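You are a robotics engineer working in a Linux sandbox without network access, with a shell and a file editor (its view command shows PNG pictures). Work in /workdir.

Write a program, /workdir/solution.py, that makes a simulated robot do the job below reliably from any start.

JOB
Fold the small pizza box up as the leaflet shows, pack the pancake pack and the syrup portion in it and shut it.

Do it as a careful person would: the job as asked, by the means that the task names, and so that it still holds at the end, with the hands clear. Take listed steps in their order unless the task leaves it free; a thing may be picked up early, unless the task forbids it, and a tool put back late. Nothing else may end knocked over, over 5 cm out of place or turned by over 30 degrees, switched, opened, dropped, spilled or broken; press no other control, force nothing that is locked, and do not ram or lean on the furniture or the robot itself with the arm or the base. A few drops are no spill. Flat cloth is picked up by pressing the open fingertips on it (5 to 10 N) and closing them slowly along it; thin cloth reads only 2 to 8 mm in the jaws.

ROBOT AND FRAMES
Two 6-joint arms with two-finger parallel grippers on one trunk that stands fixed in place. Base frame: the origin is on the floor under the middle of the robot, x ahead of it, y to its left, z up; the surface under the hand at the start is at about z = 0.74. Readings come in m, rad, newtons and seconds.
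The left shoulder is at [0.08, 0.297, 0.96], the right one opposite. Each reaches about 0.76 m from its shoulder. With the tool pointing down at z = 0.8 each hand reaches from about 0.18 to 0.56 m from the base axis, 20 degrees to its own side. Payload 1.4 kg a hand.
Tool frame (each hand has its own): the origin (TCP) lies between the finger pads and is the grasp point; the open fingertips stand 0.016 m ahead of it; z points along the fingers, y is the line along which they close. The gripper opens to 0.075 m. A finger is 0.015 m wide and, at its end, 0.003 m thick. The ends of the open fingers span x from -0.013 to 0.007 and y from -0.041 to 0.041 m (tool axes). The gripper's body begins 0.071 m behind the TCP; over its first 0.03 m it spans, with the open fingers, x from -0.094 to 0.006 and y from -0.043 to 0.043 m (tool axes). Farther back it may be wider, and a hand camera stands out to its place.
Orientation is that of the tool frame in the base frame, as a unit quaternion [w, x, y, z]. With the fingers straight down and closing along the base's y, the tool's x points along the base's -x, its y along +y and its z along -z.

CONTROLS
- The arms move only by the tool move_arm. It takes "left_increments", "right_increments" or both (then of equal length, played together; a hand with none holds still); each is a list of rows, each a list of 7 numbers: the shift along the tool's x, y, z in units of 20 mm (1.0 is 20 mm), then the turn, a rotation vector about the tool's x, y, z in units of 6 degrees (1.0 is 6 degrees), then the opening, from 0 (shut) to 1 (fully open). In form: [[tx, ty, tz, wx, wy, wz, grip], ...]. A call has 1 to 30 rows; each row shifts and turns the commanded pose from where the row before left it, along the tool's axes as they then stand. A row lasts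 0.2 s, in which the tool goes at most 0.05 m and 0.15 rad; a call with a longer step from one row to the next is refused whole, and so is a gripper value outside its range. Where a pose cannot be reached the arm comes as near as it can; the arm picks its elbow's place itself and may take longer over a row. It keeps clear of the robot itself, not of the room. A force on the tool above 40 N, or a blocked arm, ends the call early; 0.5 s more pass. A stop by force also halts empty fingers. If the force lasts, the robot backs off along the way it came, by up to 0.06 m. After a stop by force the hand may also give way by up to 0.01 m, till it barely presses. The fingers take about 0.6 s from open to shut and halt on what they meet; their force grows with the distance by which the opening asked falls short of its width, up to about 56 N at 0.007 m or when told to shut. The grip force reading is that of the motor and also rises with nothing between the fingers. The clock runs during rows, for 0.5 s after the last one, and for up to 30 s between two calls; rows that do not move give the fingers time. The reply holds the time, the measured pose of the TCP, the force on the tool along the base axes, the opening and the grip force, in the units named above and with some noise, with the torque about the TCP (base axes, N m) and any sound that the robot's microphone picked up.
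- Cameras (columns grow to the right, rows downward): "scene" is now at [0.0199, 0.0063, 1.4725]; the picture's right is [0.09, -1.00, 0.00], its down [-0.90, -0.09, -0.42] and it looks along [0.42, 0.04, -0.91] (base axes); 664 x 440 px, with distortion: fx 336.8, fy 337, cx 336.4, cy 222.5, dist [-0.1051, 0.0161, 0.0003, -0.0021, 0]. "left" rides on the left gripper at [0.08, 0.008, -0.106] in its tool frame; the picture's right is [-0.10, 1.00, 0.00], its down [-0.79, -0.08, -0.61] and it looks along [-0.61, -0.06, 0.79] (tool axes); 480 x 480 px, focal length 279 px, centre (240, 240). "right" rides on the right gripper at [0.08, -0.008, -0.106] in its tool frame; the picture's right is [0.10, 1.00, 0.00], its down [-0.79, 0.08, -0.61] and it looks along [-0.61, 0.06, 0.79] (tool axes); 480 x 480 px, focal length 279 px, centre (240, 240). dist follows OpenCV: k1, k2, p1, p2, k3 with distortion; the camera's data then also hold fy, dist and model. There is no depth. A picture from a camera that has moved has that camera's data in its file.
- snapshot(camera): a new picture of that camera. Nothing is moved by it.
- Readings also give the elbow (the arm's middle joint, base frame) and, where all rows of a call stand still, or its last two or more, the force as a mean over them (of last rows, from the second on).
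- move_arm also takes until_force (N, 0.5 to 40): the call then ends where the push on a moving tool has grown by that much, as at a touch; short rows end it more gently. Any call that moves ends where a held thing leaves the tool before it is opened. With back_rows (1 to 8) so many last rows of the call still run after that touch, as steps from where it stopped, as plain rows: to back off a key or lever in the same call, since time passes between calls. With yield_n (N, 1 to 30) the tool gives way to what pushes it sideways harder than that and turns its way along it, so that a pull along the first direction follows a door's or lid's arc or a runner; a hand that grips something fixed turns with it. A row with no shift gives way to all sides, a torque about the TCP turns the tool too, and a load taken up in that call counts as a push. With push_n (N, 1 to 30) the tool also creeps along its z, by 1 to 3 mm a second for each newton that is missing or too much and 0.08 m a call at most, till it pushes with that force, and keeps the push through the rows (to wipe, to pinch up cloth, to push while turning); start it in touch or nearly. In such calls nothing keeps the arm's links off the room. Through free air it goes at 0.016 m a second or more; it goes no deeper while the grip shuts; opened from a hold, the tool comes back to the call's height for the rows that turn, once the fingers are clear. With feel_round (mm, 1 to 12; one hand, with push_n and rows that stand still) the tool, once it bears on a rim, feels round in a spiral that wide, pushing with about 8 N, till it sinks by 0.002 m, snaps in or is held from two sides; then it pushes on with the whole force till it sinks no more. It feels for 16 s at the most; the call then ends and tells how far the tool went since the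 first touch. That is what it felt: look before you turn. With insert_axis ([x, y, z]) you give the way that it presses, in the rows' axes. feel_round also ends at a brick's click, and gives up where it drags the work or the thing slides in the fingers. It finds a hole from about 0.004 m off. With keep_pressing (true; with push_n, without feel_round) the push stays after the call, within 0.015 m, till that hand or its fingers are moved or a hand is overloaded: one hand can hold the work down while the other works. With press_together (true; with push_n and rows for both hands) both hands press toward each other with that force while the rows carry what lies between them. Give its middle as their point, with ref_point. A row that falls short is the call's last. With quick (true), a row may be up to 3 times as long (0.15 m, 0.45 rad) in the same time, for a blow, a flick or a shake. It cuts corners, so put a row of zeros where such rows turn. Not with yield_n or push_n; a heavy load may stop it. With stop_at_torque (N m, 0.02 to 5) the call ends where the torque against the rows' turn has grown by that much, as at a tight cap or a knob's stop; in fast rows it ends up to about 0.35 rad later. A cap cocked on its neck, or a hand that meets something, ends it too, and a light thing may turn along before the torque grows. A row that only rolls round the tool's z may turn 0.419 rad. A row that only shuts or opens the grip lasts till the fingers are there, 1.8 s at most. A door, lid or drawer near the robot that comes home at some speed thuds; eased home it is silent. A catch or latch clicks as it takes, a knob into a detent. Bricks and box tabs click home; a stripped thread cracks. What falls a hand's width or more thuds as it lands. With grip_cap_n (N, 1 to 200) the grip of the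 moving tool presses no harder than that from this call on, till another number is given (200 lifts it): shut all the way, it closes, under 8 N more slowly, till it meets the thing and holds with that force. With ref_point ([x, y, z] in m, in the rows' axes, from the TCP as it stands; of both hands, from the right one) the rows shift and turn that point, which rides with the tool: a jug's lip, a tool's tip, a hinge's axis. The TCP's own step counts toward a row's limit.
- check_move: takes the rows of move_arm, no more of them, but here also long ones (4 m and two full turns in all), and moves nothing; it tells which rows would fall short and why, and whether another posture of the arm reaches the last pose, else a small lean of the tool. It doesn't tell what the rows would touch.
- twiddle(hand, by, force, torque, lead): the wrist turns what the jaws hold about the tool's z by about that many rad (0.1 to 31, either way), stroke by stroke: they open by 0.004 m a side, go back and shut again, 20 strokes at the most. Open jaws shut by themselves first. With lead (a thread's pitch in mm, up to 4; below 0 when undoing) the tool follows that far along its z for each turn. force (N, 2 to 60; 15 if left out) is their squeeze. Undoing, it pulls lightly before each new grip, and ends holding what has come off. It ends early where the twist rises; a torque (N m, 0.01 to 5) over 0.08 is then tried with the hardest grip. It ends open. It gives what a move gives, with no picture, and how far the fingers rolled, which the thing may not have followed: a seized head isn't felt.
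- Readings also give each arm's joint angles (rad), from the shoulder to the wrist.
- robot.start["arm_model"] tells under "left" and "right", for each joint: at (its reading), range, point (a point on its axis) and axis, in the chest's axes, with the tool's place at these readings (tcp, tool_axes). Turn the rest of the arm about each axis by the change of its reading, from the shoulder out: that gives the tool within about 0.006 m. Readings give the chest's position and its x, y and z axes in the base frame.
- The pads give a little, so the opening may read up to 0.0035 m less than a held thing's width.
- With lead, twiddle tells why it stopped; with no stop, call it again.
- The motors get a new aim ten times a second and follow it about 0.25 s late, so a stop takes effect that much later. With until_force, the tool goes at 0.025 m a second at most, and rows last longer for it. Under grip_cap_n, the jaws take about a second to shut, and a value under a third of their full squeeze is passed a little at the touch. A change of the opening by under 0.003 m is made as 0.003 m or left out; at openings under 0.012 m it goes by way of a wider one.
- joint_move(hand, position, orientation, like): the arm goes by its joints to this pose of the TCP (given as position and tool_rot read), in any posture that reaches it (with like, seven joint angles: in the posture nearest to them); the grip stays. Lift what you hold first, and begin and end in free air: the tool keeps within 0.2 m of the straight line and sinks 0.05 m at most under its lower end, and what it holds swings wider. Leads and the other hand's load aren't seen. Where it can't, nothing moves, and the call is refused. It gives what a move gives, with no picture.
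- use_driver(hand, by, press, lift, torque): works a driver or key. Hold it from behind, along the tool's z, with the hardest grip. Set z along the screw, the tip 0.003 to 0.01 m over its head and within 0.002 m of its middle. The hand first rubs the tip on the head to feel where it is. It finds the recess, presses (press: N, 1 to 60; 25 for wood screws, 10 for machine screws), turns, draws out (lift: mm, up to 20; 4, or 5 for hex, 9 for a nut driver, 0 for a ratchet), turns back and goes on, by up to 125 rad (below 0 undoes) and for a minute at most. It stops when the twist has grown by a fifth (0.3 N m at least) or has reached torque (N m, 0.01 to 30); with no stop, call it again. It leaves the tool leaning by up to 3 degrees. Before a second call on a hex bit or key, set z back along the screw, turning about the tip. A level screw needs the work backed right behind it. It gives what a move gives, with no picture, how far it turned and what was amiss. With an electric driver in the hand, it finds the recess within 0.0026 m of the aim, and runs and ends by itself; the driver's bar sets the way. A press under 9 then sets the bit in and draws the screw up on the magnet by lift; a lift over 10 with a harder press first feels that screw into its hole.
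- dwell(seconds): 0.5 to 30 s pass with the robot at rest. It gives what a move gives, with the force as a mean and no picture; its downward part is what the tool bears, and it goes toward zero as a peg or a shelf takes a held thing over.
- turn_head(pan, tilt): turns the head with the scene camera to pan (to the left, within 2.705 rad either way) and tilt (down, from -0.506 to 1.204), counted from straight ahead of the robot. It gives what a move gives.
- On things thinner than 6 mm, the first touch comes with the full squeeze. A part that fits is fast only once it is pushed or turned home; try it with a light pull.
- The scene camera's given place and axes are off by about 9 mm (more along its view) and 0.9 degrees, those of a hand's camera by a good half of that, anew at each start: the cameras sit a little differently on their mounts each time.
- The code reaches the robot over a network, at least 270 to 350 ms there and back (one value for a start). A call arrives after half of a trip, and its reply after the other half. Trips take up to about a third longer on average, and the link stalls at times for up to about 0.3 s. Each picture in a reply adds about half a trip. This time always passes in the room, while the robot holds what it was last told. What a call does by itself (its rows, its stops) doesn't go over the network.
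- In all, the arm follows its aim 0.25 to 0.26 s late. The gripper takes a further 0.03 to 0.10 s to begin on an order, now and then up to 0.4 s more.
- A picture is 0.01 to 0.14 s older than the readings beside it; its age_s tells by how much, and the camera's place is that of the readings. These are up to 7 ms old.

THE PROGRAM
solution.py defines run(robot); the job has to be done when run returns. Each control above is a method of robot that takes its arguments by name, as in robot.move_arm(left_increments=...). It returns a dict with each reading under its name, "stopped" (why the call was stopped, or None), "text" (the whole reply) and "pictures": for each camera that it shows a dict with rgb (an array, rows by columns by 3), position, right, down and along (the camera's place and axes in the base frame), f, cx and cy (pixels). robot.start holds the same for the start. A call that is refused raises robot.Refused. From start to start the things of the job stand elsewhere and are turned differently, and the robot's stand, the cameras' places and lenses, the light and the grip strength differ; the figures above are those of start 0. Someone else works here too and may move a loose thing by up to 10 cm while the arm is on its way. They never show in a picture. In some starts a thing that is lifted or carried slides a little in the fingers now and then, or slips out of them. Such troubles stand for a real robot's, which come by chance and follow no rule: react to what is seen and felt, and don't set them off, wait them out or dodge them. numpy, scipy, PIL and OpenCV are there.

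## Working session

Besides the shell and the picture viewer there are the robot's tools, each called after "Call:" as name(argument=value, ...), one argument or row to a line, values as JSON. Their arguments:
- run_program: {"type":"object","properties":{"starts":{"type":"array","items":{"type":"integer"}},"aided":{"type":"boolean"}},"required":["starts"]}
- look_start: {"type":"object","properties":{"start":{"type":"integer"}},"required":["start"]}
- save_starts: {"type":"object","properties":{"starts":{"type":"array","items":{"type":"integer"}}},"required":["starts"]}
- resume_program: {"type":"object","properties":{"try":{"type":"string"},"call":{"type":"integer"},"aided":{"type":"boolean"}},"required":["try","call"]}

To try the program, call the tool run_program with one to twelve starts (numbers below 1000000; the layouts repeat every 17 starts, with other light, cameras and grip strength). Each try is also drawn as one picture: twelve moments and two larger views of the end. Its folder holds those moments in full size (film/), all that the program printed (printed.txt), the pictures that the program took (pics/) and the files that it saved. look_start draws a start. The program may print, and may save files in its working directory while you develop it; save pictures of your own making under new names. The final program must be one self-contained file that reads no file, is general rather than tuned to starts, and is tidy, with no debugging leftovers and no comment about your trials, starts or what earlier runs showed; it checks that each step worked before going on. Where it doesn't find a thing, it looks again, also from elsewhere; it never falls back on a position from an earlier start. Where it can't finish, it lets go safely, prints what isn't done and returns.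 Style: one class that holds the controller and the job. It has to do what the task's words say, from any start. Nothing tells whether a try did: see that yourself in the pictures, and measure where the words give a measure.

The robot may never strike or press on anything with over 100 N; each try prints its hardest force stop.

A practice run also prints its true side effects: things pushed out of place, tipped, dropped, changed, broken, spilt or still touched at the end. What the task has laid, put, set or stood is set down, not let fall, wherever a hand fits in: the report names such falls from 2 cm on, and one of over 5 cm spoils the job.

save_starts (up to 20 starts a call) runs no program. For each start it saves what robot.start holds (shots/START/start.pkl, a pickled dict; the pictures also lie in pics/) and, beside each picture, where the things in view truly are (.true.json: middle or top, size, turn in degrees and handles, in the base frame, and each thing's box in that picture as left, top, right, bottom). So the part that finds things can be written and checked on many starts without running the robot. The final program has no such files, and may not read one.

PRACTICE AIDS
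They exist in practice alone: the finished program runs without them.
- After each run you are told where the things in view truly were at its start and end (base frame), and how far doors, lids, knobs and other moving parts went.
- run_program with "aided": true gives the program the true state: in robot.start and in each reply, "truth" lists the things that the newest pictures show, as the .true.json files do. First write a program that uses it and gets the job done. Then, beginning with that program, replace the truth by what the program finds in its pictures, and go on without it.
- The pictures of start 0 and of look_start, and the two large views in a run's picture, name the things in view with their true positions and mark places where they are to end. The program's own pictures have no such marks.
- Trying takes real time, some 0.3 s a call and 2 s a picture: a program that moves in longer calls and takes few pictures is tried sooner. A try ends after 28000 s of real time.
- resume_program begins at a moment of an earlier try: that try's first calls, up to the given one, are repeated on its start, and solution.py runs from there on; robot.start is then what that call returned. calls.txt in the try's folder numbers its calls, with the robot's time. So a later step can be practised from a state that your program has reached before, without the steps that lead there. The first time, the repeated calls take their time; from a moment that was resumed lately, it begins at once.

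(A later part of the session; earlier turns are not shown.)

Call:
run_program(
  starts=[0,1,4,5,6,7,8,9],
  aided=true,
)

```text
start 0: the program ran to its end; ended at 1517 s after 581 calls; force stops 0; side effects: none; picture: runs/115_start0/film.png
truly, at the start (base frame, m): small pizza box middle [0.381, 0.148, 0.741], turned -154.0 degrees; pancake pack middle [0.305, 0.461, 0.751], turned -123.0 degrees; small pizza box inside top [0.382, 0.147, 0.743], turned -154.0 degrees; syrup portion middle [0.256, -0.355, 0.749], turned -49.0 degrees; small pizza box wall top middle [0.319, 0.275, 0.741], turned to -0.0 degrees (shut 90.0, open 0.0); small pizza box front wall middle [0.332, 0.249, 0.741], turned to -0.0 degrees (shut 90.0, open 0.0); small pizza box inner wall middle [0.307, 0.301, 0.741], turned to -0.0 degrees (shut 90.0, open 0.0); small pizza box right front ear middle [0.236, 0.203, 0.741], turned to -0.0 degrees (shut 90.0, open 0.0); small pizza box left front ear middle [0.428, 0.296, 0.741], turned to -0.0 degrees (shut 90.0, open 0.0); small pizza box right side middle [0.285, 0.102, 0.741], turned to -0.0 degrees (shut 90.0, open 0.0); small pizza box left side middle [0.478, 0.195, 0.741], turned to -0.0 degrees (shut 90.0, open 0.0); small pizza box lid flap middle [0.521, -0.141, 0.741], turned to 0.0 degrees (shut 90.0, open 0.0); small pizza box back wall middle [0.43, 0.047, 0.741], turned to -0.0 degrees (shut 90.0, open 0.0); small pizza box right back ear middle [0.334, 0.001, 0.741], turned to 0.0 degrees (shut 90.0, open 0.0); small pizza box right lid wing middle [0.391, -0.094, 0.741], turned to 0.0 degrees (shut 90.0, open 0.0); small pizza box left back ear middle [0.526, 0.094, 0.741], turned to 0.0 degrees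 (shut 90.0, open 0.0)
truly, at the end (base frame, m): small pizza box middle [0.442, 0.174, 0.741], turned -171.0 degrees; small pizza box inside top [0.442, 0.172, 0.743], turned -171.0 degrees; syrup portion middle [0.256, -0.355, 0.749], turned -49.0 degrees; small pizza box right front ear middle [0.377, 0.248, 0.767], turned to 89.6 degrees (shut 90.0, open 0.0); small pizza box wall top middle [0.429, 0.256, 0.793], turned to 82.4 degrees (shut 90.0, open 0.0); small pizza box front wall middle [0.429, 0.259, 0.767], turned to 89.5 degrees (shut 90.0, open 0.0); small pizza box inner wall middle [0.43, 0.252, 0.768], turned to 96.7 degrees (shut 90.0, open 0.0); small pizza box right side middle [0.361, 0.161, 0.767], turned to 89.2 degrees (shut 90.0, open 0.0); small pizza box left side middle [0.523, 0.186, 0.767], turned to 89.0 degrees (shut 90.0, open 0.0)
truly, parts that move: small pizza box wall top turns from 90 (shut) to 0 (open) degrees: -0 at the start, -0.2 to 86.6 on the way, 82.4 at the end; small pizza box front wall turns from 90 (shut) to 0 (open) degrees: -0 at the start, -1.3 to 90.5 on the way, 89.5 at the end; small pizza box inner wall turns from 90 (shut) to 0 (open) degrees: -0 at the start, -0 to 120.7 on the way, 96.7 at the end; small pizza box right front ear turns from 90 (shut) to 0 (open) degrees: -0 at the start, -1.9 to 96 on the way, 89.6 at the end; small pizza box left front ear turns from 90 (shut) to 0 (open) degrees: -0 at the start, -3.3 to 113.5 on the way, 89.6 at the end; small pizza box right side turns from 90 (shut) to 0 (open) degrees: -0 at the start, -0 to 136.7 on the way, 89.2 at the end; small pizza box left side turns from 90 (shut) to 0 (open) degrees: -0 at the start, -0 to 137.7 on the way, 89 at the end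; small pizza box lid flap turns from 90 (shut) to 0 (open) degrees: 0 at the start, -5.7 to 65.2 on the way, 52.2 at the end
locking the front wall: there is no room
locking the front wall: there is no room
locking the front wall: there is no room
locking the front wall: a hand was stopped

start 1: the program ran to its end; ended at 188 s after 68 calls; force stops 0; side effects: none; picture: runs/115_start1/film.png
truly, at the start (base frame, m): small pizza box middle [0.297, -0.009, 0.741], turned -164.0 degrees; pancake pack middle [0.425, 0.231, 0.751], turned 146.0 degrees; small pizza box inside top [0.297, -0.011, 0.743], turned -164.0 degrees; syrup portion middle [0.314, -0.401, 0.749], turned -133.0 degrees; small pizza box front wall middle [0.265, 0.099, 0.741], turned to -0.0 degrees (shut 90.0, open 0.0); small pizza box left front ear middle [0.368, 0.129, 0.741], turned to -0.0 degrees (shut 90.0, open 0.0); small pizza box wall top middle [0.257, 0.126, 0.741], turned to -0.0 degrees (shut 90.0, open 0.0); small pizza box left side middle [0.4, 0.021, 0.741], turned to -0.0 degrees (shut 90.0, open 0.0); small pizza box inner wall middle [0.249, 0.154, 0.741], turned to 0.0 degrees (shut 90.0, open 0.0); small pizza box back wall middle [0.328, -0.117, 0.741], turned to -0.0 degrees (shut 90.0, open 0.0); small pizza box right back ear middle [0.225, -0.146, 0.741], turned to 0.0 degrees (shut 90.0, open 0.0); small pizza box lid middle [0.358, -0.22, 0.741], turned to 0.0 degrees (shut 90.0, open 0.0); small pizza box right lid wing middle [0.266, -0.25, 0.741], turned to 0.0 degrees (shut 90.0, open 0.0); small pizza box right side middle [0.194, -0.039, 0.741], turned to 0.0 degrees (shut 90.0, open 0.0); small pizza box left back ear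 middle [0.431, -0.087, 0.741], turned to 0.0 degrees (shut 90.0, open 0.0); small pizza box left lid wing middle [0.452, -0.196, 0.741], turned to 0.0 degrees (shut 90.0, open 0.0)
truly, at the end (base frame, m): small pizza box middle [0.292, -0.014, 0.741], turned -163.0 degrees; small pizza box inside top [0.293, -0.016, 0.743], turned -163.0 degrees; syrup portion middle [0.314, -0.401, 0.749], turned -133.0 degrees; small pizza box lid flap middle [0.388, -0.321, 0.741], turned to 0.0 degrees (shut 90.0, open 0.0); small pizza box right lid wing middle [0.266, -0.256, 0.742], turned to 0.0 degrees (shut 90.0, open 0.0); small pizza box lid middle [0.358, -0.224, 0.741], turned to 0.0 degrees (shut 90.0, open 0.0); small pizza box right back ear middle [0.224, -0.153, 0.742], turned to 0.2 degrees (shut 90.0, open 0.0); small pizza box left lid wing middle [0.451, -0.198, 0.742], turned to 0.0 degrees (shut 90.0, open 0.0); small pizza box back wall middle [0.326, -0.122, 0.741], turned to -0.0 degrees (shut 90.0, open 0.0); small pizza box left back ear middle [0.411, -0.094, 0.766], turned to -1.0 degrees (shut 90.0, open 0.0)
truly, parts that move: small pizza box front wall turns from 90 (shut) to 0 (open) degrees: -0 at the start, -0 to -0 on the way, 0 at the end; small pizza box left front ear turns from 90 (shut) to 0 (open) degrees: -0 at the start, -3.7 to -0 on the way, -1 at the end; small pizza box wall top turns from 90 (shut) to 0 (open) degrees: -0 at the start, -0 to -0 on the way, 0 at the end; small pizza box left side turns from 90 (shut) to 0 (open) degrees: -0 at the start, -0 to 138.2 on the way, 72.6 at the end; small pizza box inner wall turns from 90 (shut) to 0 (open) degrees: 0 at the start, 0 to 0 on the way, -0 at the end; small pizza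 box back wall turns from 90 (shut) to 0 (open) degrees: -0 at the start, -0 to 0.2 on the way, -0 at the end; small pizza box right back ear turns from 90 (shut) to 0 (open) degrees: 0 at the start, 0 to 0.2 on the way, 0.2 at the end; small pizza box lid turns from 90 (shut) to 0 (open) degrees: 0 at the start, -0.2 to 0 on the way, 0 at the end
folding the second side up: there is no room
folding the second side up: there is no room
folding the second side up: there is no room
folding the second side up: there is no room
folding the second side up: there is no room

start 4: the program ran to its end; ended at 897 s after 359 calls; force stops 0; side effects: none; picture: runs/115_start4/film.png
truly, at the start (base frame, m): small pizza box middle [0.417, 0.071, 0.741], turned 166.0 degrees; pancake pack middle [0.368, 0.398, 0.751], turned -38.0 degrees; small pizza box inside top [0.416, 0.069, 0.743], turned 166.0 degrees; syrup portion middle [0.554, -0.381, 0.749], turned 137.0 degrees; small pizza box right front ear middle [0.341, 0.206, 0.741], turned to -0.0 degrees (shut 90.0, open 0.0); small pizza box front wall middle [0.444, 0.18, 0.741], turned to -0.0 degrees (shut 90.0, open 0.0); small pizza box wall top middle [0.451, 0.208, 0.741], turned to -0.0 degrees (shut 90.0, open 0.0); small pizza box right side middle [0.313, 0.097, 0.741], turned to -0.0 degrees (shut 90.0, open 0.0); small pizza box inner wall middle [0.458, 0.235, 0.741], turned to -0.0 degrees (shut 90.0, open 0.0); small pizza box left front ear middle [0.548, 0.154, 0.741], turned to -0.0 degrees (shut 90.0, open 0.0); small pizza box right back ear middle [0.286, -0.011, 0.741], turned to 0.0 degrees (shut 90.0, open 0.0); small pizza box lid flap middle [0.338, -0.241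, 0.741], turned to 0.0 degrees (shut 90.0, open 0.0); small pizza box left side middle [0.521, 0.045, 0.741], turned to -0.0 degrees (shut 90.0, open 0.0); small pizza box back wall middle [0.389, -0.038, 0.741], turned to -0.0 degrees (shut 90.0, open 0.0); small pizza box left back ear middle [0.493, -0.064, 0.741], turned to 0.0 degrees (shut 90.0, open 0.0); small pizza box lid middle [0.363, -0.142, 0.741], turned to 0.0 degrees (shut 90.0, open 0.0)
truly, at the end (base frame, m): small pizza box middle [0.493, -0.04, 0.741], turned 171.0 degrees; small pizza box inside top [0.493, -0.042, 0.743], turned 171.0 degrees; syrup portion middle [0.554, -0.381, 0.749], turned 137.0 degrees; small pizza box lid flap middle [0.452, -0.298, 0.898], turned to 10.5 degrees (shut 90.0, open 0.0); small pizza box right lid wing middle [0.368, -0.212, 0.83], turned to 0.2 degrees (shut 90.0, open 0.0); small pizza box lid middle [0.463, -0.225, 0.828], turned to 1.2 degrees (shut 90.0, open 0.0); small pizza box left lid wing middle [0.559, -0.243, 0.83], turned to 0.2 degrees (shut 90.0, open 0.0); small pizza box right back ear middle [0.427, -0.116, 0.767], turned to 85.7 degrees (shut 90.0, open 0.0); small pizza box back wall middle [0.476, -0.145, 0.758], turned to 40.1 degrees (shut 90.0, open 0.0); small pizza box left back ear middle [0.532, -0.133, 0.767], turned to 86.0 degrees (shut 90.0, open 0.0)
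truly, parts that move: small pizza box right front ear turns from 90 (shut) to 0 (open) degrees: -0 at the start, -3.6 to 114.2 on the way, 89.6 at the end; small pizza box front wall turns from 90 (shut) to 0 (open) degrees: -0 at the start, -0.7 to 90.5 on the way, 89.4 at the end; small pizza box wall top turns from 90 (shut) to 0 (open) degrees: -0 at the start, -0.2 to 89 on the way, 87.3 at the end; small pizza box right side turns from 90 (shut) to 0 (open) degrees: -0 at the start, -0 to 138 on the way, 89 at the end; small pizza box inner wall turns from 90 (shut) to 0 (open) degrees: -0 at the start, -0 to 111.4 on the way, 91.9 at the end; small pizza box left front ear turns from 90 (shut) to 0 (open) degrees: -0 at the start, -1.7 to 113.1 on the way, 89.6 at the end; small pizza box right back ear turns from 90 (shut) to 0 (open) degrees: 0 at the start, -3.6 to 144.6 on the way, 85.7 at the end; small pizza box lid flap turns from 90 (shut) to 0 (open) degrees: 0 at the start, -5.1 to 52.6 on the way, 10.5 at the end

start 5: the program ran to its end; ended at 962 s after 371 calls; force stops 0; side effects: none; picture: runs/115_start5/film.png
truly, at the start (base frame, m): small pizza box middle [0.366, 0.021, 0.741], turned 175.0 degrees; pancake pack middle [0.358, 0.383, 0.751], turned 145.0 degrees; small pizza box inside top [0.366, 0.019, 0.743], turned 175.0 degrees; syrup portion middle [0.565, -0.322, 0.749], turned 81.0 degrees; small pizza box right front ear middle [0.27, 0.142, 0.741], turned to -0.0 degrees (shut 90.0, open 0.0); small pizza box back wall middle [0.356, -0.091, 0.741], turned to -0.0 degrees (shut 90.0, open 0.0); small pizza box front wall middle [0.376, 0.133, 0.741], turned to -0.0 degrees (shut 90.0, open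 0.0); small pizza box right back ear middle [0.25, -0.081, 0.741], turned to 0.0 degrees (shut 90.0, open 0.0); small pizza box wall top middle [0.379, 0.161, 0.741], turned to -0.0 degrees (shut 90.0, open 0.0); small pizza box inner wall middle [0.381, 0.19, 0.741], turned to -0.0 degrees (shut 90.0, open 0.0); small pizza box lid middle [0.347, -0.198, 0.741], turned to 0.0 degrees (shut 90.0, open 0.0); small pizza box right lid wing middle [0.25, -0.192, 0.741], turned to 0.0 degrees (shut 90.0, open 0.0); small pizza box right side middle [0.26, 0.03, 0.741], turned to -0.0 degrees (shut 90.0, open 0.0); small pizza box left back ear middle [0.463, -0.1, 0.741], turned to 0.0 degrees (shut 90.0, open 0.0); small pizza box left lid wing middle [0.443, -0.209, 0.741], turned to 0.0 degrees (shut 90.0, open 0.0); small pizza box left front ear middle [0.483, 0.124, 0.741], turned to -0.0 degrees (shut 90.0, open 0.0)
truly, at the end (base frame, m): small pizza box middle [0.401, -0.017, 0.741], turned -170.0 degrees; small pizza box inside top [0.401, -0.019, 0.743], turned -170.0 degrees; syrup portion middle [0.565, -0.322, 0.749], turned 81.0 degrees; small pizza box back wall middle [0.42, -0.125, 0.754], turned to 29.4 degrees (shut 90.0, open 0.0); small pizza box wall top middle [0.387, 0.065, 0.793], turned to 85.3 degrees (shut 90.0, open 0.0); small pizza box right front ear middle [0.335, 0.056, 0.767], turned to 89.6 degrees (shut 90.0, open 0.0); small pizza box front wall middle [0.386, 0.068, 0.767], turned to 89.4 degrees (shut 90.0, open 0.0); small pizza box inner wall middle [0.387, 0.061, 0.768], turned to 93.9 degrees (shut 90.0, open 0.0); small pizza box left back ear middle [0.468, -0.092, 0.767], turned to 86.5 degrees (shut 90.0, open 0.0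); small pizza box right side middle [0.32, -0.031, 0.767], turned to 89.2 degrees (shut 90.0, open 0.0)
truly, parts that move: small pizza box right front ear turns from 90 (shut) to 0 (open) degrees: -0 at the start, -2.9 to 114.1 on the way, 89.6 at the end; small pizza box back wall turns from 90 (shut) to 0 (open) degrees: -0 at the start, -0.6 to 90.5 on the way, 29.4 at the end; small pizza box front wall turns from 90 (shut) to 0 (open) degrees: -0 at the start, -1.6 to 90.5 on the way, 89.4 at the end; small pizza box right back ear turns from 90 (shut) to 0 (open) degrees: 0 at the start, -2.9 to 142.3 on the way, 84.6 at the end; small pizza box wall top turns from 90 (shut) to 0 (open) degrees: -0 at the start, -0.3 to 87.4 on the way, 85.3 at the end; small pizza box inner wall turns from 90 (shut) to 0 (open) degrees: -0 at the start, -0 to 114 on the way, 93.9 at the end; small pizza box lid turns from 90 (shut) to 0 (open) degrees: 0 at the start, -1.2 to 59.1 on the way, 24.6 at the end; small pizza box right lid wing turns from 90 (shut) to 0 (open) degrees: 0 at the start, -0.4 to 116.7 on the way, 69.9 at the end

start 6: the program ran to its end; ended at 218 s after 83 calls; force stops 0; side effects: none; picture: runs/115_start6/film.png
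truly, at the start (base frame, m): small pizza box middle [0.505, 0.11, 0.741], turned 149.0 degrees; pancake pack middle [0.412, 0.475, 0.751], turned -28.0 degrees; small pizza box inside top [0.504, 0.108, 0.743], turned 149.0 degrees; syrup portion middle [0.363, -0.302, 0.749], turned 160.0 degrees; small pizza box right lid wing middle [0.307, -0.031, 0.741], turned to 0.0 degrees (shut 90.0, open 0.0); small pizza box lid middle [0.392, -0.078, 0.741], turned to 0.0 degrees (shut 90.0, open 0.0); small pizza box lid flap middle [0.339, -0.166, 0.741], turned to 0.0 degrees (shut 90.0, open 0.0); small pizza box left lid wing middle [0.473, -0.131, 0.741], turned to 0.0 degrees (shut 90.0, open 0.0); small pizza box right side middle [0.413, 0.165, 0.741], turned to -0.0 degrees (shut 90.0, open 0.0); small pizza box back wall middle [0.447, 0.014, 0.741], turned to -0.0 degrees (shut 90.0, open 0.0); small pizza box right back ear middle [0.356, 0.069, 0.741], turned to 0.0 degrees (shut 90.0, open 0.0); small pizza box right front ear middle [0.471, 0.261, 0.741], turned to -0.0 degrees (shut 90.0, open 0.0); small pizza box left back ear middle [0.539, -0.041, 0.741], turned to 0.0 degrees (shut 90.0, open 0.0); small pizza box front wall middle [0.563, 0.206, 0.741], turned to -0.0 degrees (shut 90.0, open 0.0); small pizza box wall top middle [0.577, 0.231, 0.741], turned to -0.0 degrees (shut 90.0, open 0.0); small pizza box inner wall middle [0.592, 0.255, 0.741], turned to -0.0 degrees (shut 90.0, open 0.0)
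truly, at the end (base frame, m): small pizza box middle [0.505, 0.11, 0.741], turned 149.0 degrees; pancake pack middle [0.412, 0.475, 0.751], turned -28.0 degrees; syrup portion middle [0.363, -0.302, 0.749], turned 160.0 degrees; small pizza box right front ear middle [0.471, 0.261, 0.741], turned to -0.0 degrees (shut 90.0, open 0.0); small pizza box lid flap middle [0.339, -0.166, 0.741], turned to 0.0 degrees (shut 90.0, open 0.0); small pizza box right side middle [0.413, 0.165, 0.741], turned to -0.0 degrees (shut 90.0, open 0.0); small pizza box wall top middle [0.577, 0.231, 0.741], turned to -0.0 degrees (shut 90.0, open 0.0); small pizza box inner wall middle [0.592, 0.255, 0.741], turned to -0.0 degrees (shut 90.0, open 0.0); small pizza box left lid wing middle [0.473, -0.131, 0.741], turned to 0.0 degrees (shut 90.0, open 0.0); small pizza box front wall middle [0.563, 0.206, 0.741], turned to -0.0 degrees (shut 90.0, open 0.0); small pizza box lid middle [0.392, -0.078, 0.741], turned to 0.0 degrees (shut 90.0, open 0.0)
truly, parts that move: small pizza box right lid wing turns from 90 (shut) to 0 (open) degrees: 0 at the start, 0 to 0 on the way, 0 at the end; small pizza box lid turns from 90 (shut) to 0 (open) degrees: 0 at the start, 0 to 0 on the way, 0 at the end; small pizza box lid flap turns from 90 (shut) to 0 (open) degrees: 0 at the start, 0 to 0 on the way, 0 at the end; small pizza box left lid wing turns from 90 (shut) to 0 (open) degrees: 0 at the start, 0 to 0 on the way, 0 at the end; small pizza box right side turns from 90 (shut) to 0 (open) degrees: -0 at the start, -0 to -0 on the way, -0 at the end; small pizza box back wall turns from 90 (shut) to 0 (open) degrees: -0 at the start, -0 to -0 on the way, -0 at the end; small pizza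 box right back ear turns from 90 (shut) to 0 (open) degrees: 0 at the start, 0 to 0 on the way, 0 at the end; small pizza box right front ear turns from 90 (shut) to 0 (open) degrees: -0 at the start, -0 to -0 on the way, -0 at the end
folding the first side up: the box is not as expected
folding the first side up: the box is not as expected
folding the first side up: the box is not as expected
folding the first side up: the box is not as expected
folding the first side up: the box is not as expected

start 7: the program ran to its end; ended at 1240 s after 454 calls; force stops 0; side effects: none; picture: runs/115_start7/film.png
truly, at the start (base frame, m): small pizza box middle [0.417, 0.09, 0.741], turned -170.0 degrees; pancake pack middle [0.457, 0.484, 0.751], turned -104.0 degrees; small pizza box inside top [0.417, 0.089, 0.743], turned -170.0 degrees; syrup portion middle [0.323, -0.257, 0.749], turned 85.0 degrees; small pizza box right back ear middle [0.331, -0.038, 0.741], turned to 0.0 degrees (shut 90.0, open 0.0); small pizza box right side middle [0.311, 0.072, 0.741], turned to -0.0 degrees (shut 90.0, open 0.0); small pizza box right lid wing middle [0.36, -0.146, 0.741], turned to 0.0 degrees (shut 90.0, open 0.0); small pizza box right front ear middle [0.292, 0.183, 0.741], turned to -0.0 degrees (shut 90.0, open 0.0); small pizza box inner wall middle [0.388, 0.257, 0.741], turned to -0.0 degrees (shut 90.0, open 0.0); small pizza box wall top middle [0.393, 0.229, 0.741], turned to -0.0 degrees (shut 90.0, open 0.0); small pizza box back wall middle [0.436, -0.02, 0.741], turned to -0.0 degrees (shut 90.0, open 0.0); small pizza box front wall middle [0.398, 0.201, 0.741], turned to -0.0 degrees (shut 90.0, open 0.0); small pizza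 box lid middle [0.454, -0.126, 0.741], turned to 0.0 degrees (shut 90.0, open 0.0); small pizza box left front ear middle [0.503, 0.219, 0.741], turned to -0.0 degrees (shut 90.0, open 0.0); small pizza box left back ear middle [0.541, -0.002, 0.741], turned to 0.0 degrees (shut 90.0, open 0.0); small pizza box lid flap middle [0.472, -0.227, 0.741], turned to 0.0 degrees (shut 90.0, open 0.0)
truly, at the end (base frame, m): small pizza box middle [0.411, 0.093, 0.741], turned -170.0 degrees; small pizza box inside top [0.411, 0.092, 0.743], turned -170.0 degrees; syrup portion middle [0.342, -0.326, 0.749], turned 124.0 degrees; small pizza box wall top middle [0.397, 0.176, 0.793], turned to 85.9 degrees (shut 90.0, open 0.0); small pizza box right front ear middle [0.345, 0.167, 0.767], turned to 89.6 degrees (shut 90.0, open 0.0); small pizza box front wall middle [0.396, 0.179, 0.767], turned to 89.4 degrees (shut 90.0, open 0.0); small pizza box inner wall middle [0.398, 0.172, 0.768], turned to 93.3 degrees (shut 90.0, open 0.0); small pizza box right side middle [0.33, 0.08, 0.767], turned to 89.2 degrees (shut 90.0, open 0.0); small pizza box left side middle [0.492, 0.107, 0.767], turned to 89.0 degrees (shut 90.0, open 0.0)
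truly, parts that move: small pizza box right back ear turns from 90 (shut) to 0 (open) degrees: 0 at the start, -2.5 to 143.9 on the way, 85.4 at the end; small pizza box right side turns from 90 (shut) to 0 (open) degrees: -0 at the start, -0 to 137 on the way, 89.2 at the end; small pizza box right lid wing turns from 90 (shut) to 0 (open) degrees: 0 at the start, 0 to 116.2 on the way, 69.6 at the end; small pizza box right front ear turns from 90 (shut) to 0 (open) degrees: -0 at the start, -2.4 to 94.9 on the way, 89.6 at the end; small pizza box inner wall turns from 90 (shut) to 0 (open) degrees: -0 at the start, -0.1 to 110.8 on the way, 93.3 at the end; small pizza box wall top turns from 90 (shut) to 0 (open) degrees: -0 at the start, -1.3 to 89.6 on the way, 85.9 at the end; small pizza box back wall turns from 90 (shut) to 0 (open) degrees: -0 at the start, -1.7 to 90.5 on the way, 28.8 at the end; small pizza box front wall turns from 90 (shut) to 0 (open) degrees: -0 at the start, -0.4 to 90.5 on the way, 89.4 at the end
locking the front wall: the box is stuck
locking the front wall: the box is stuck

start 8: the program ran to its end; ended at 904 s after 371 calls; force stops 0; side effects: none; picture: runs/115_start8/film.png
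truly, at the start (base frame, m): small pizza box middle [0.444, 0.025, 0.741], turned 173.0 degrees; pancake pack middle [0.466, 0.273, 0.751], turned 180.0 degrees; small pizza box inside top [0.444, 0.024, 0.743], turned 173.0 degrees; syrup portion middle [0.527, -0.366, 0.749], turned -149.0 degrees; small pizza box lid flap middle [0.404, -0.294, 0.741], turned to 0.0 degrees (shut 90.0, open 0.0); small pizza box right lid wing middle [0.32, -0.183, 0.741], turned to 0.0 degrees (shut 90.0, open 0.0); small pizza box lid middle [0.417, -0.192, 0.741], turned to 0.0 degrees (shut 90.0, open 0.0); small pizza box right front ear middle [0.352, 0.15, 0.741], turned to -0.0 degrees (shut 90.0, open 0.0); small pizza box inner wall middle [0.466, 0.194, 0.741], turned to -0.0 degrees (shut 90.0, open 0.0); small pizza box left lid wing middle [0.512, -0.208, 0.741], turned to 0.0 degrees (shut 90.0, open 0.0); small pizza box wall top middle [0.462, 0.165, 0.741], turned to -0.0 degrees (shut 90.0, open 0.0)
truly, at the end (base frame, m): small pizza box middle [0.52, -0.046, 0.741], turned 162.0 degrees; small pizza box inside top [0.52, -0.048, 0.743], turned 162.0 degrees; syrup portion middle [0.527, -0.366, 0.749], turned -149.0 degrees; small pizza box lid flap middle [0.44, -0.3, 0.893], turned to 10.2 degrees (shut 90.0, open 0.0); small pizza box right lid wing middle [0.37, -0.2, 0.828], turned to 0.3 degrees (shut 90.0, open 0.0); small pizza box lid middle [0.463, -0.227, 0.826], turned to -0.2 degrees (shut 90.0, open 0.0); small pizza box left lid wing middle [0.555, -0.258, 0.828], turned to 0.2 degrees (shut 90.0, open 0.0); small pizza box right back ear middle [0.444, -0.112, 0.767], turned to 85.1 degrees (shut 90.0, open 0.0); small pizza box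 back wall middle [0.488, -0.148, 0.758], turned to 39.5 degrees (shut 90.0, open 0.0); small pizza box left back ear middle [0.546, -0.142, 0.767], turned to 90.1 degrees (shut 90.0, open 0.0)
truly, parts that move: small pizza box lid flap turns from 90 (shut) to 0 (open) degrees: 0 at the start, -6.5 to 54.9 on the way, 10.2 at the end; small pizza box right lid wing turns from 90 (shut) to 0 (open) degrees: 0 at the start, 0 to 0.4 on the way, 0.3 at the end; small pizza box lid turns from 90 (shut) to 0 (open) degrees: 0 at the start, -1.4 to 12.9 on the way, -0.2 at the end; small pizza box right front ear turns from 90 (shut) to 0 (open) degrees: -0 at the start, -3.3 to 94.7 on the way, 89.6 at the end; small pizza box inner wall turns from 90 (shut) to 0 (open) degrees: -0 at the start, -0.2 to 108.7 on the way, 91 at the end; small pizza box left lid wing turns from 90 (shut) to 0 (open) degrees: 0 at the start, 0 to 0.3 on the way, 0.2 at the end; small pizza box wall top turns from 90 (shut) to 0 (open) degrees: -0 at the start, -0.4 to 89.9 on the way, 88.2 at the end; small pizza box front wall turns from 90 (shut) to 0 (open) degrees: -0 at the start, -0.4 to 90.5 on the way, 89.4 at the end

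start 9: the program ran to its end; ended at 998 s after 391 calls; force stops 0; side effects: none; picture: runs/115_start9/film.png
truly, at the start (base frame, m): small pizza box middle [0.468, 0.086, 0.741], turned 145.0 degrees; pancake pack middle [0.577, 0.355, 0.751], turned 29.0 degrees; small pizza box inside top [0.467, 0.085, 0.743], turned 145.0 degrees; syrup portion middle [0.444, -0.308, 0.749], turned 153.0 degrees; small pizza box lid middle [0.343, -0.093, 0.741], turned to -0.0 degrees (shut 90.0, open 0.0); small pizza box right lid wing middle [0.261, -0.041, 0.741], turned to 0.0 degrees (shut 90.0, open 0.0); small pizza box lid flap middle [0.284, -0.177, 0.741], turned to 0.0 degrees (shut 90.0, open 0.0); small pizza box left lid wing middle [0.42, -0.152, 0.741], turned to 0.0 degrees (shut 90.0, open 0.0); small pizza box back wall middle [0.404, -0.006, 0.741], turned to -0.0 degrees (shut 90.0, open 0.0); small pizza box right back ear middle [0.317, 0.056, 0.741], turned to 0.0 degrees (shut 90.0, open 0.0); small pizza box left back ear middle [0.492, -0.067, 0.741], turned to 0.0 degrees (shut 90.0, open 0.0); small pizza box right side middle [0.381, 0.148, 0.741], turned to -0.0 degrees (shut 90.0, open 0.0); small pizza box left side middle [0.556, 0.025, 0.741], turned to -0.0 degrees (shut 90.0, open 0.0); small pizza box right front ear middle [0.445, 0.24, 0.741], turned to -0.0 degrees (shut 90.0, open 0.0); small pizza box front wall middle [0.533, 0.178, 0.741], turned to -0.0 degrees (shut 90.0, open 0.0); small pizza box left front ear middle [0.621, 0.117, 0.741], turned to -0.0 degrees (shut 90.0, open 0.0)
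truly, at the end (base frame, m): small pizza box middle [0.588, 0.021, 0.741], turned -172.0 degrees; small pizza box inside top [0.588, 0.02, 0.743], turned -172.0 degrees; syrup portion middle [0.444, -0.308, 0.749], turned 153.0 degrees; small pizza box right lid wing middle [0.516, -0.167, 0.818], turned to -0.5 degrees (shut 90.0, open 0.0); small pizza box lid flap middle [0.617, -0.198, 0.907], turned to 5.8 degrees (shut 90.0, open 0.0)
truly, parts that move: small pizza box lid turns from 90 (shut) to 0 (open) degrees: -0 at the start, -0.8 to 125.7 on the way, 60.8 at the end; small pizza box right lid wing turns from 90 (shut) to 0 (open) degrees: 0 at the start, -0.5 to 0.6 on the way, -0.5 at the end; small pizza box lid flap turns from 90 (shut) to 0 (open) degrees: 0 at the start, -8.9 to 55.7 on the way, 5.8 at the end; small pizza box left lid wing turns from 90 (shut) to 0 (open) degrees: 0 at the start, -0.5 to 0.2 on the way, -0.5 at the end; small pizza box back wall turns from 90 (shut) to 0 (open) degrees: -0 at the start, -1.4 to 17 on the way, 1.5 at the end; small pizza box right back ear turns from 90 (shut) to 0 (open) degrees: 0 at the start, -2.8 to 141.3 on the way, 81.7 at the end; small pizza box left back ear turns from 90 (shut) to 0 (open) degrees: 0 at the start, -3.6 to 91.7 on the way, 41.4 at the end; small pizza box right side turns from 90 (shut) to 0 (open) degrees: -0 at the start, -0 to 137.3 on the way, 89.1 at the end
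raising the back wall: the box is not as expected
```

```bash
cd /workdir; for d in runs/115_*; do echo "--- $d"; grep -E "MISHAP|UNFIN|Error|Refused|END|inbox|astray" $d/out.txt | cut -c1-150; grep "==" $d/out.txt | tail -1; done
```

```text
--- runs/115_start0
  # MISHAP there is no room
  # MISHAP there is no room
  # MISHAP there is no room
  # MISHAP a hand was stopped
TypeError: can't multiply sequence by non-int of type 'numpy.bool'
END robot 1492 s, real 1398 s, cpu 279 s, calls 576
  # == packing the pancake pack 573
--- runs/115_start1
  # MISHAP there is no room
  # MISHAP there is no room
  # MISHAP there is no room
  # MISHAP there is no room
  # MISHAP there is no room
UNFINISHED folding the second side up failed again and again
END robot 169 s, real 233 s, cpu 55 s, calls 67
  # == folding the second side up 61
--- runs/115_start4
UNFINISHED raising the back wall failed again and again
END robot 866 s, real 822 s, cpu 176 s, calls 355
  # == raising the back wall 244
--- runs/115_start5
TypeError: can't multiply sequence by non-int of type 'numpy.bool'
END robot 938 s, real 866 s, cpu 166 s, calls 366
  # == packing the pancake pack 363
--- runs/115_start6
  # MISHAP the box is not as expected
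  # MISHAP the box is not as expected
  # MISHAP the box is not as expected
  # MISHAP the box is not as expected
  # MISHAP the box is not as expected
UNFINISHED folding the first side up failed again and again
END robot 212 s, real 250 s, cpu 65 s, calls 82
  # == folding the first side up 42
--- runs/115_start7
  # MISHAP the box is stuck
  # MISHAP the box is stuck
TypeError: can't multiply sequence by non-int of type 'numpy.bool'
END robot 1217 s, real 1132 s, cpu 223 s, calls 449
  # == packing the pancake pack 446
--- runs/115_start8
UNFINISHED raising the back wall failed again and again
END robot 886 s, real 811 s, cpu 168 s, calls 367
  # == raising the back wall 262
--- runs/115_start9
  # MISHAP the box is not as expected
UNFINISHED raising the back wall failed again and again
END robot 976 s, real 924 s, cpu 209 s, calls 388
  # == raising the back wall 268
```

```bash
cd /workdir; for n in 4 8 9; do echo "--- $n"; sed -n '/== raising/,$p' runs/115_start$n/out.txt | sed 's/RS89 LS89 RF90 LF90 //; s/FW[89][0-9] WT[0-9]* IW[0-9]* //' | cut -c1-170 | head -34; done
```

```text
--- 4
  # == raising the back wall 244
  # place -20 -> 20 cost 1 [0 0 2]
drag[249] r[82 10 35] e[0 0 3] F[0 1 -1] w2/53 | box[387 -70] y160 RB67 LB59  
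slide[250] r[83 9 35] e[1 -1 2] F[1 2 -3] w2/53 | box[386 -70] y175 RB67 LB59  
   see[253] box[386 -70] y175 RB67 LB59 sh1.00 
plant[257] r[4 317 1] e[4 5 0] F[1 -6 -18] w58/14 | box[386 -75] y175 RB67 LB59  
roll[259] r[1 320 46] e[1 3 0] F[0 0 1] w71/0 | box[386 -64] y175 RB67 LB59 FL19  
   see[261] box[386 -64] y175 RB67 LB59 FL19 sh0.99 
take[263] r[2 314 29] e[2 -1 5] F[0 -2 -6] w2/53 | box[387 -54] y175 RB67 LB59 FL51  
tuck[268] l[2 66 0] e[2 -7 -3] F[1 -1 -13] w68/0 | box[387 -54] y175 RS89 LS90 RF90 LF90 RB144 LB145 FL53  
first[269] r[-1 154 243] e[-1 1 1] F[-1 0 5] w2/53 | box[387 -55] y175 RS89 LS90 RF90 LF90 RB144 LB145 BW68 LID8 FL-5  
first[270] r[1 284 155] e[1 -1 4] F[-2 2 1] w2/53 | box[387 -56] y174 RS89 LS90 RF90 LF90 RB145 LB145 BW34 LID2 FL11  
   see[275] box[389 -43] y174 RS89 LS90 RF90 LF90 RB86 LB86 BW21 FL11 sh1.00 
hold[280] l[3 -90 49] e[3 -6 -7] F[1 0 -11] r[-3 -1 0] | box[389 -43] y174 RS89 LS90 RF90 LF90 RB86 LB86 BW21 FL11  
  # route 5 13
shove[285] r[0 108 53] e[0 2 -1] F[0 0 -2] | box[395 -14] y175 t8 z0.753 RS89 LS90 RF90 LF90 RB86 LB86 BW42 LID3 FL11  
bend[286] r[1 83 128] e[1 -2 3] F[-1 -1 1] | box[397 -15] y176 t12 z0.759 RS89 LS90 RF90 LF90 RB87 LB88 BW61 LID5 FL11  
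bend[287] r[5 52 80] e[5 3 -3] F[-1 -1 0] | box[396 -11] y176 RS89 LS90 RF90 LF90 RB90 LB90 BW90 LID9 FL11  
   see[292] box[412 -45] y173 RB86 LB86 BW37 FL11 sh0.98 ERR  MOVED22
hold[294] l[29 -112 8] e[29 -28 -48] F[-1 0 0] r[-9 -6 1] | box[412 -45] y173 RB86 LB86 BW37 FL11  
shove[300] r[1 109 52] e[1 2 -2] F[1 1 1] | box[416 -15] y173 RB87 LB87 BW56 FL11  
bend[301] r[1 81 130] e[1 -5 5] F[1 0 0] | box[418 -15] y174 RB89 LB89 BW78 LID4 FL11  
bend[302] r[4 51 80] e[4 2 -3] F[2 -1 0] | box[420 -11] y176 RB90 LB90 BW90 LID10 FL11  
   see[307] box[437 -45] y172 RB86 LB86 BW37 FL11 sh0.99 ERR  MOVED25
hold[312] l[35 -117 3] e[35 -33 -53] F[-2 0 -1] r[-10 -7 0] | box[437 -45] y172 RB86 LB86 BW37 FL11  
shove[317] r[1 108 53] e[1 2 -1] F[0 0 2] | box[442 -16] y172 RB87 LB87 BW57 FL11  
bend[318] r[2 81 130] e[2 -4 5] F[0 -1 1] | box[442 -16] y172 RB89 LB89 BW78 LID4 FL11  
bend[319] r[4 51 81] e[4 2 -2] F[0 -1 -1] | box[446 -12] y174 RB90 LB90 BW90 LID9 FL11  
   see[324] box[460 -43] y171 RB86 LB86 BW38 FL11 sh0.99 ERR  MOVED24
hold[326] l[34 -114 1] e[34 -30 -55] F[2 0 -2] r[-10 -7 0] | box[460 -43] y171 RB86 LB86 BW37 FL11  
shove[331] r[0 109 53] e[0 2 -1] F[1 1 1] | box[466 -17] y171 RB87 LB87 BW58 FL11  
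bend[332] r[2 81 131] e[2 -5 6] F[0 0 1] | box[466 -17] y171 RB89 LB89 BW80 LID4 FL11  
bend[333] r[5 56 78] e[5 7 -5] F[-1 -3 -2] | box[469 -16] y173 RB90 LB90 BW90 LID10 FL11  
   see[338] box[484 -44] y168 RB86 LB86 BW38 FL11 sh0.97 ERR  MOVED24
--- 8
  # == raising the back wall 262
  # place -10 -> 20 cost 1 [0 1 1]
drag[267] r[83 8 33] e[1 -2 0] F[-1 1 0] w2/59 | box[420 -87] y160 RB68 LB68  
slide[268] r[84 7 33] e[2 -3 0] F[0 -1 -2] w2/59 | box[420 -66] y167 RB68 LB68  
   see[271] box[420 -65] y167 RB68 LB68 sh0.97 
plant[275] r[3 316 1] e[3 3 0] F[1 -5 -22] w61/13 | box[419 -68] y167 RB68 LB68  
roll[277] r[3 317 43] e[3 -1 -3] F[0 0 2] w72/0 | box[421 -58] y167 RB68 LB68 FL20  
   see[279] box[421 -58] y167 RB68 LB68 FL20 sh0.97 
take[281] r[1 310 26] e[1 -5 2] F[0 -1 -5] w2/59 | box[425 -48] y166 RB68 LB68 FL55  
tuck[286] l[-3 66 3] e[-3 -7 0] F[3 -1 -14] w68/0 | box[425 -48] y166 RB139 LB153 FL55  
first[287] r[2 150 237] e[2 -2 0] F[-1 -1 6] w2/59 | box[425 -49] y167 RB139 LB153 BW69 LID8 FL-6  
first[288] r[0 280 151] e[0 -2 4] F[-1 1 -1] w2/59 | box[425 -49] y167 RB139 LB153 BW34 LID3 FL10  
   see[293] box[416 -43] y168 RB83 LB91 BW20 FL10 sh0.97 ERR LB-8
   see[297] box[416 -43] y168 RB83 LB91 BW20 FL10 sh0.94 ERR LB-8
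hold[298] l[28 -112 5] e[28 -28 -51] F[-3 1 -2] r[-9 -6 0] | box[416 -43] y168 RB83 LB91 BW20 FL10  
  # route 6 16
   see[302] box[416 -43] y168 RB83 LB91 BW20 FL10 sh0.94 ERR LB-8
shove[303] r[2 105 51] e[2 -2 -3] F[1 0 0] | box[427 -18] y169 t8 z0.754 RB85 LB91 BW42 LID3 FL10  
bend[304] r[0 81 128] e[0 -5 3] F[0 -2 0] | box[430 -18] y171 t13 z0.761 RB88 LB91 BW63 LID5 FL10  
bend[305] r[5 53 75] e[5 4 -8] F[0 -4 -1] | box[431 -12] y171 RB90 LB91 BW90 LID10 FL10  
   see[310] box[439 -45] y167 RB85 LB90 BW36 FL10 sh0.97 ERR LB-8 MOVED22
hold[312] l[28 -112 2] e[28 -28 -54] F[0 0 -1] r[-9 -6 0] | box[439 -45] y167 RB85 LB90 BW36 FL10  
   see[316] box[439 -45] y167 RB84 LB90 BW33 FL10 sh0.97 ERR LB-8
shove[318] r[4 106 49] e[4 -1 -5] F[1 0 1] | box[447 -19] y167 t2 z0.745 RB87 LB90 BW55 FL10  
bend[319] r[2 79 129] e[2 -7 5] F[-1 -2 -1] | box[449 -19] y168 RB89 LB90 BW80 LID4 FL10  
bend[320] r[5 57 75] e[5 8 -8] F[-1 -3 -1] | box[451 -17] y169 RB90 LB90 BW90 LID11 FL10  
   see[325] box[460 -44] y165 RB85 LB90 BW37 FL10 sh0.95 ERR LB-8 MOVED21
hold[327] l[26 -108 0] e[26 -24 -56] F[4 -1 -3] r[-8 -6 0] | box[460 -44] y165 RB85 LB90 BW37 FL10  
   see[331] box[460 -44] y165 RB85 LB90 BW36 FL10 sh0.97 ERR LB-8
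shove[332] r[2 106 50] e[2 0 -4] F[0 0 1] | box[467 -24] y165 t1 z0.743 RB87 LB90 BW59 FL10  
bend[333] r[2 79 129] e[2 -7 4] F[-1 -2 0] | box[469 -24] y166 RB89 LB90 BW83 LID4 FL10  
bend[334] r[6 63 71] e[6 14 -12] F[0 -4 -1] r[3 -2 -1] | box[471 -23] y167 RB90 LB90 BW90 LID13 FL10  
   see[339] box[478 -44] y163 RB85 LB90 BW38 FL10 sh0.96 ERR LB-8 MOVED17
hold[341] l[25 -107 0] e[25 -23 -56] F[4 1 -2] r[-7 -6 0] | box[478 -44] y163 RB85 LB90 BW37 FL10  
--- 9
  # == raising the back wall 268
  # place -85 -> 20 cost 5 [3 6 2]
   see[272] box[444 -63] y141 RS90 LS90 RF90 LF90 RB65 LB27 sh0.98 ERR LB+9
drag[273] r[82 6 35] e[0 -4 2] F[1 0 0] w2/51 | box[445 -63] y142 RS89 LS90 RF90 LF90 RB65 LB27  
slide[274] r[82 7 33] e[0 -3 1] F[-3 -5 -4] w2/51 | box[502 85] y157 RS89 LS90 RF90 LF90 RB65 LB27  
  tight {'r reach': -14}
   see[277] box[502 85] y158 RS89 LS90 RF90 LF90 RB65 LB27 sh0.99 ERR LB+9
  # route -8 26
  tight {'r reach': -19}
plant[281] r[4 317 3] e[4 4 2] F[-3 -8 -25] w63/13 | box[501 81] y158 RS89 LS90 RF90 LF90 RB65 LB27  
roll[283] r[-1 316 44] e[-1 -1 -2] F[1 0 2] w71/0 | box[508 88] y157 RS89 LS90 RF90 LF90 RB65 LB27 FL24  
   see[285] box[508 88] y157 RS89 LS90 RF90 LF90 RB65 LB27 FL24 sh1.00 
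take[287] r[-8 309 26] e[-8 -4 4] F[0 0 -4] w2/51 | box[509 100] y159 RS89 LS90 RF90 LF90 RB65 LB27 FL55  
tuck[292] l[0 67 3] e[0 -6 0] F[2 0 -14] w68/0 | box[509 100] y159 RS89 LS90 RF90 LF90 RB141 LB27 FL56  
first[293] r[-1 169 213] e[-1 17 -24] F[-3 -4 14] w2/51 r[6 0 1] | box[498 86] y160 t4 z0.747 RB139 LB27 BW3 LID80 FL-9  
first[294] r[-1 278 152] e[-1 -5 4] F[2 0 -1] w2/51 | box[497 87] y160 RB139 LB27 LID51 FL-4  
   see[299] box[490 92] y159 RB82 LB27 LID30 FL4 sh0.95 ERR LB+54 MOVED20
   see[303] box[490 92] y159 RB82 LB27 LID30 FL4 sh0.93 ERR LB+54
hold[304] l[1 -83 51] e[1 1 -5] F[2 2 -15] | box[490 92] y159 RB82 LB27 LID30 FL4  
shove[310] r[0 123 33] e[0 17 -21] F[0 -1 0] r[5 -1 -1] | box[495 108] y159 t8 z0.753 RS89 LS89 RF91 LF90 RB82 LB27 BW3 LID60 FL4  
bend[311] r[1 74 136] e[1 -12 11] F[0 -2 -1] r[-3 1 2] | box[513 116] y-175 t89 z0.828 RB82 LB28 LID38 FL4  
bend[312] r[8 42 73] e[8 -7 -9] F[-1 -2 0] | box[513 117] y-175 t89 z0.828 RB82 LB28 LID38 FL4  
   see[320] box[513 112] y-177 t88 z0.828 RB82 LB28 LID37 FL4 sh-0.29 ERR lost
  # MISHAP the box is not as expected
   see[324] box[513 114] y-177 t89 z0.828 RB82 LB28 LID37 FL6 sh-1.25 ERR lost
   see[327] box[517 14] y-177 RB81 LB28 LID25 FL6 sh0.87 ERR LB+54 MOVED84
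   see[331] box[517 14] y-177 RB81 LB28 LID25 FL6 sh0.93 ERR LB+54
hold[332] l[4 -88 50] e[4 -4 -6] F[1 1 -13] | box[517 14] y-177 RB81 LB28 LID25 FL6  
  # route 8 16
   see[336] box[517 14] y-177 RB81 LB28 LID25 FL6 sh0.89 ERR LB+54
shove[337] r[-19 123 50] e[-19 16 -4] F[3 -2 0] r[3 3 -2] | box[522 25] y-174 t13 z0.761 RB81 LB28 BW3 LID54 FL6  
bend[338] r[1 72 130] e[1 -14 5] F[-1 -2 1] | box[515 30] y-175 t45 z0.805 RB81 LB28 LID34 FL6  
bend[339] r[-6 53 103] e[-6 4 20] F[-4 -8 -9] | box[526 53] y-171 t56 z0.813 RB81 LB28 BW3 LID41 FL6  
   see[344] box[531 13] y-178 RB81 LB28 LID46 FL6 sh0.88 ERR  MOVED12
```

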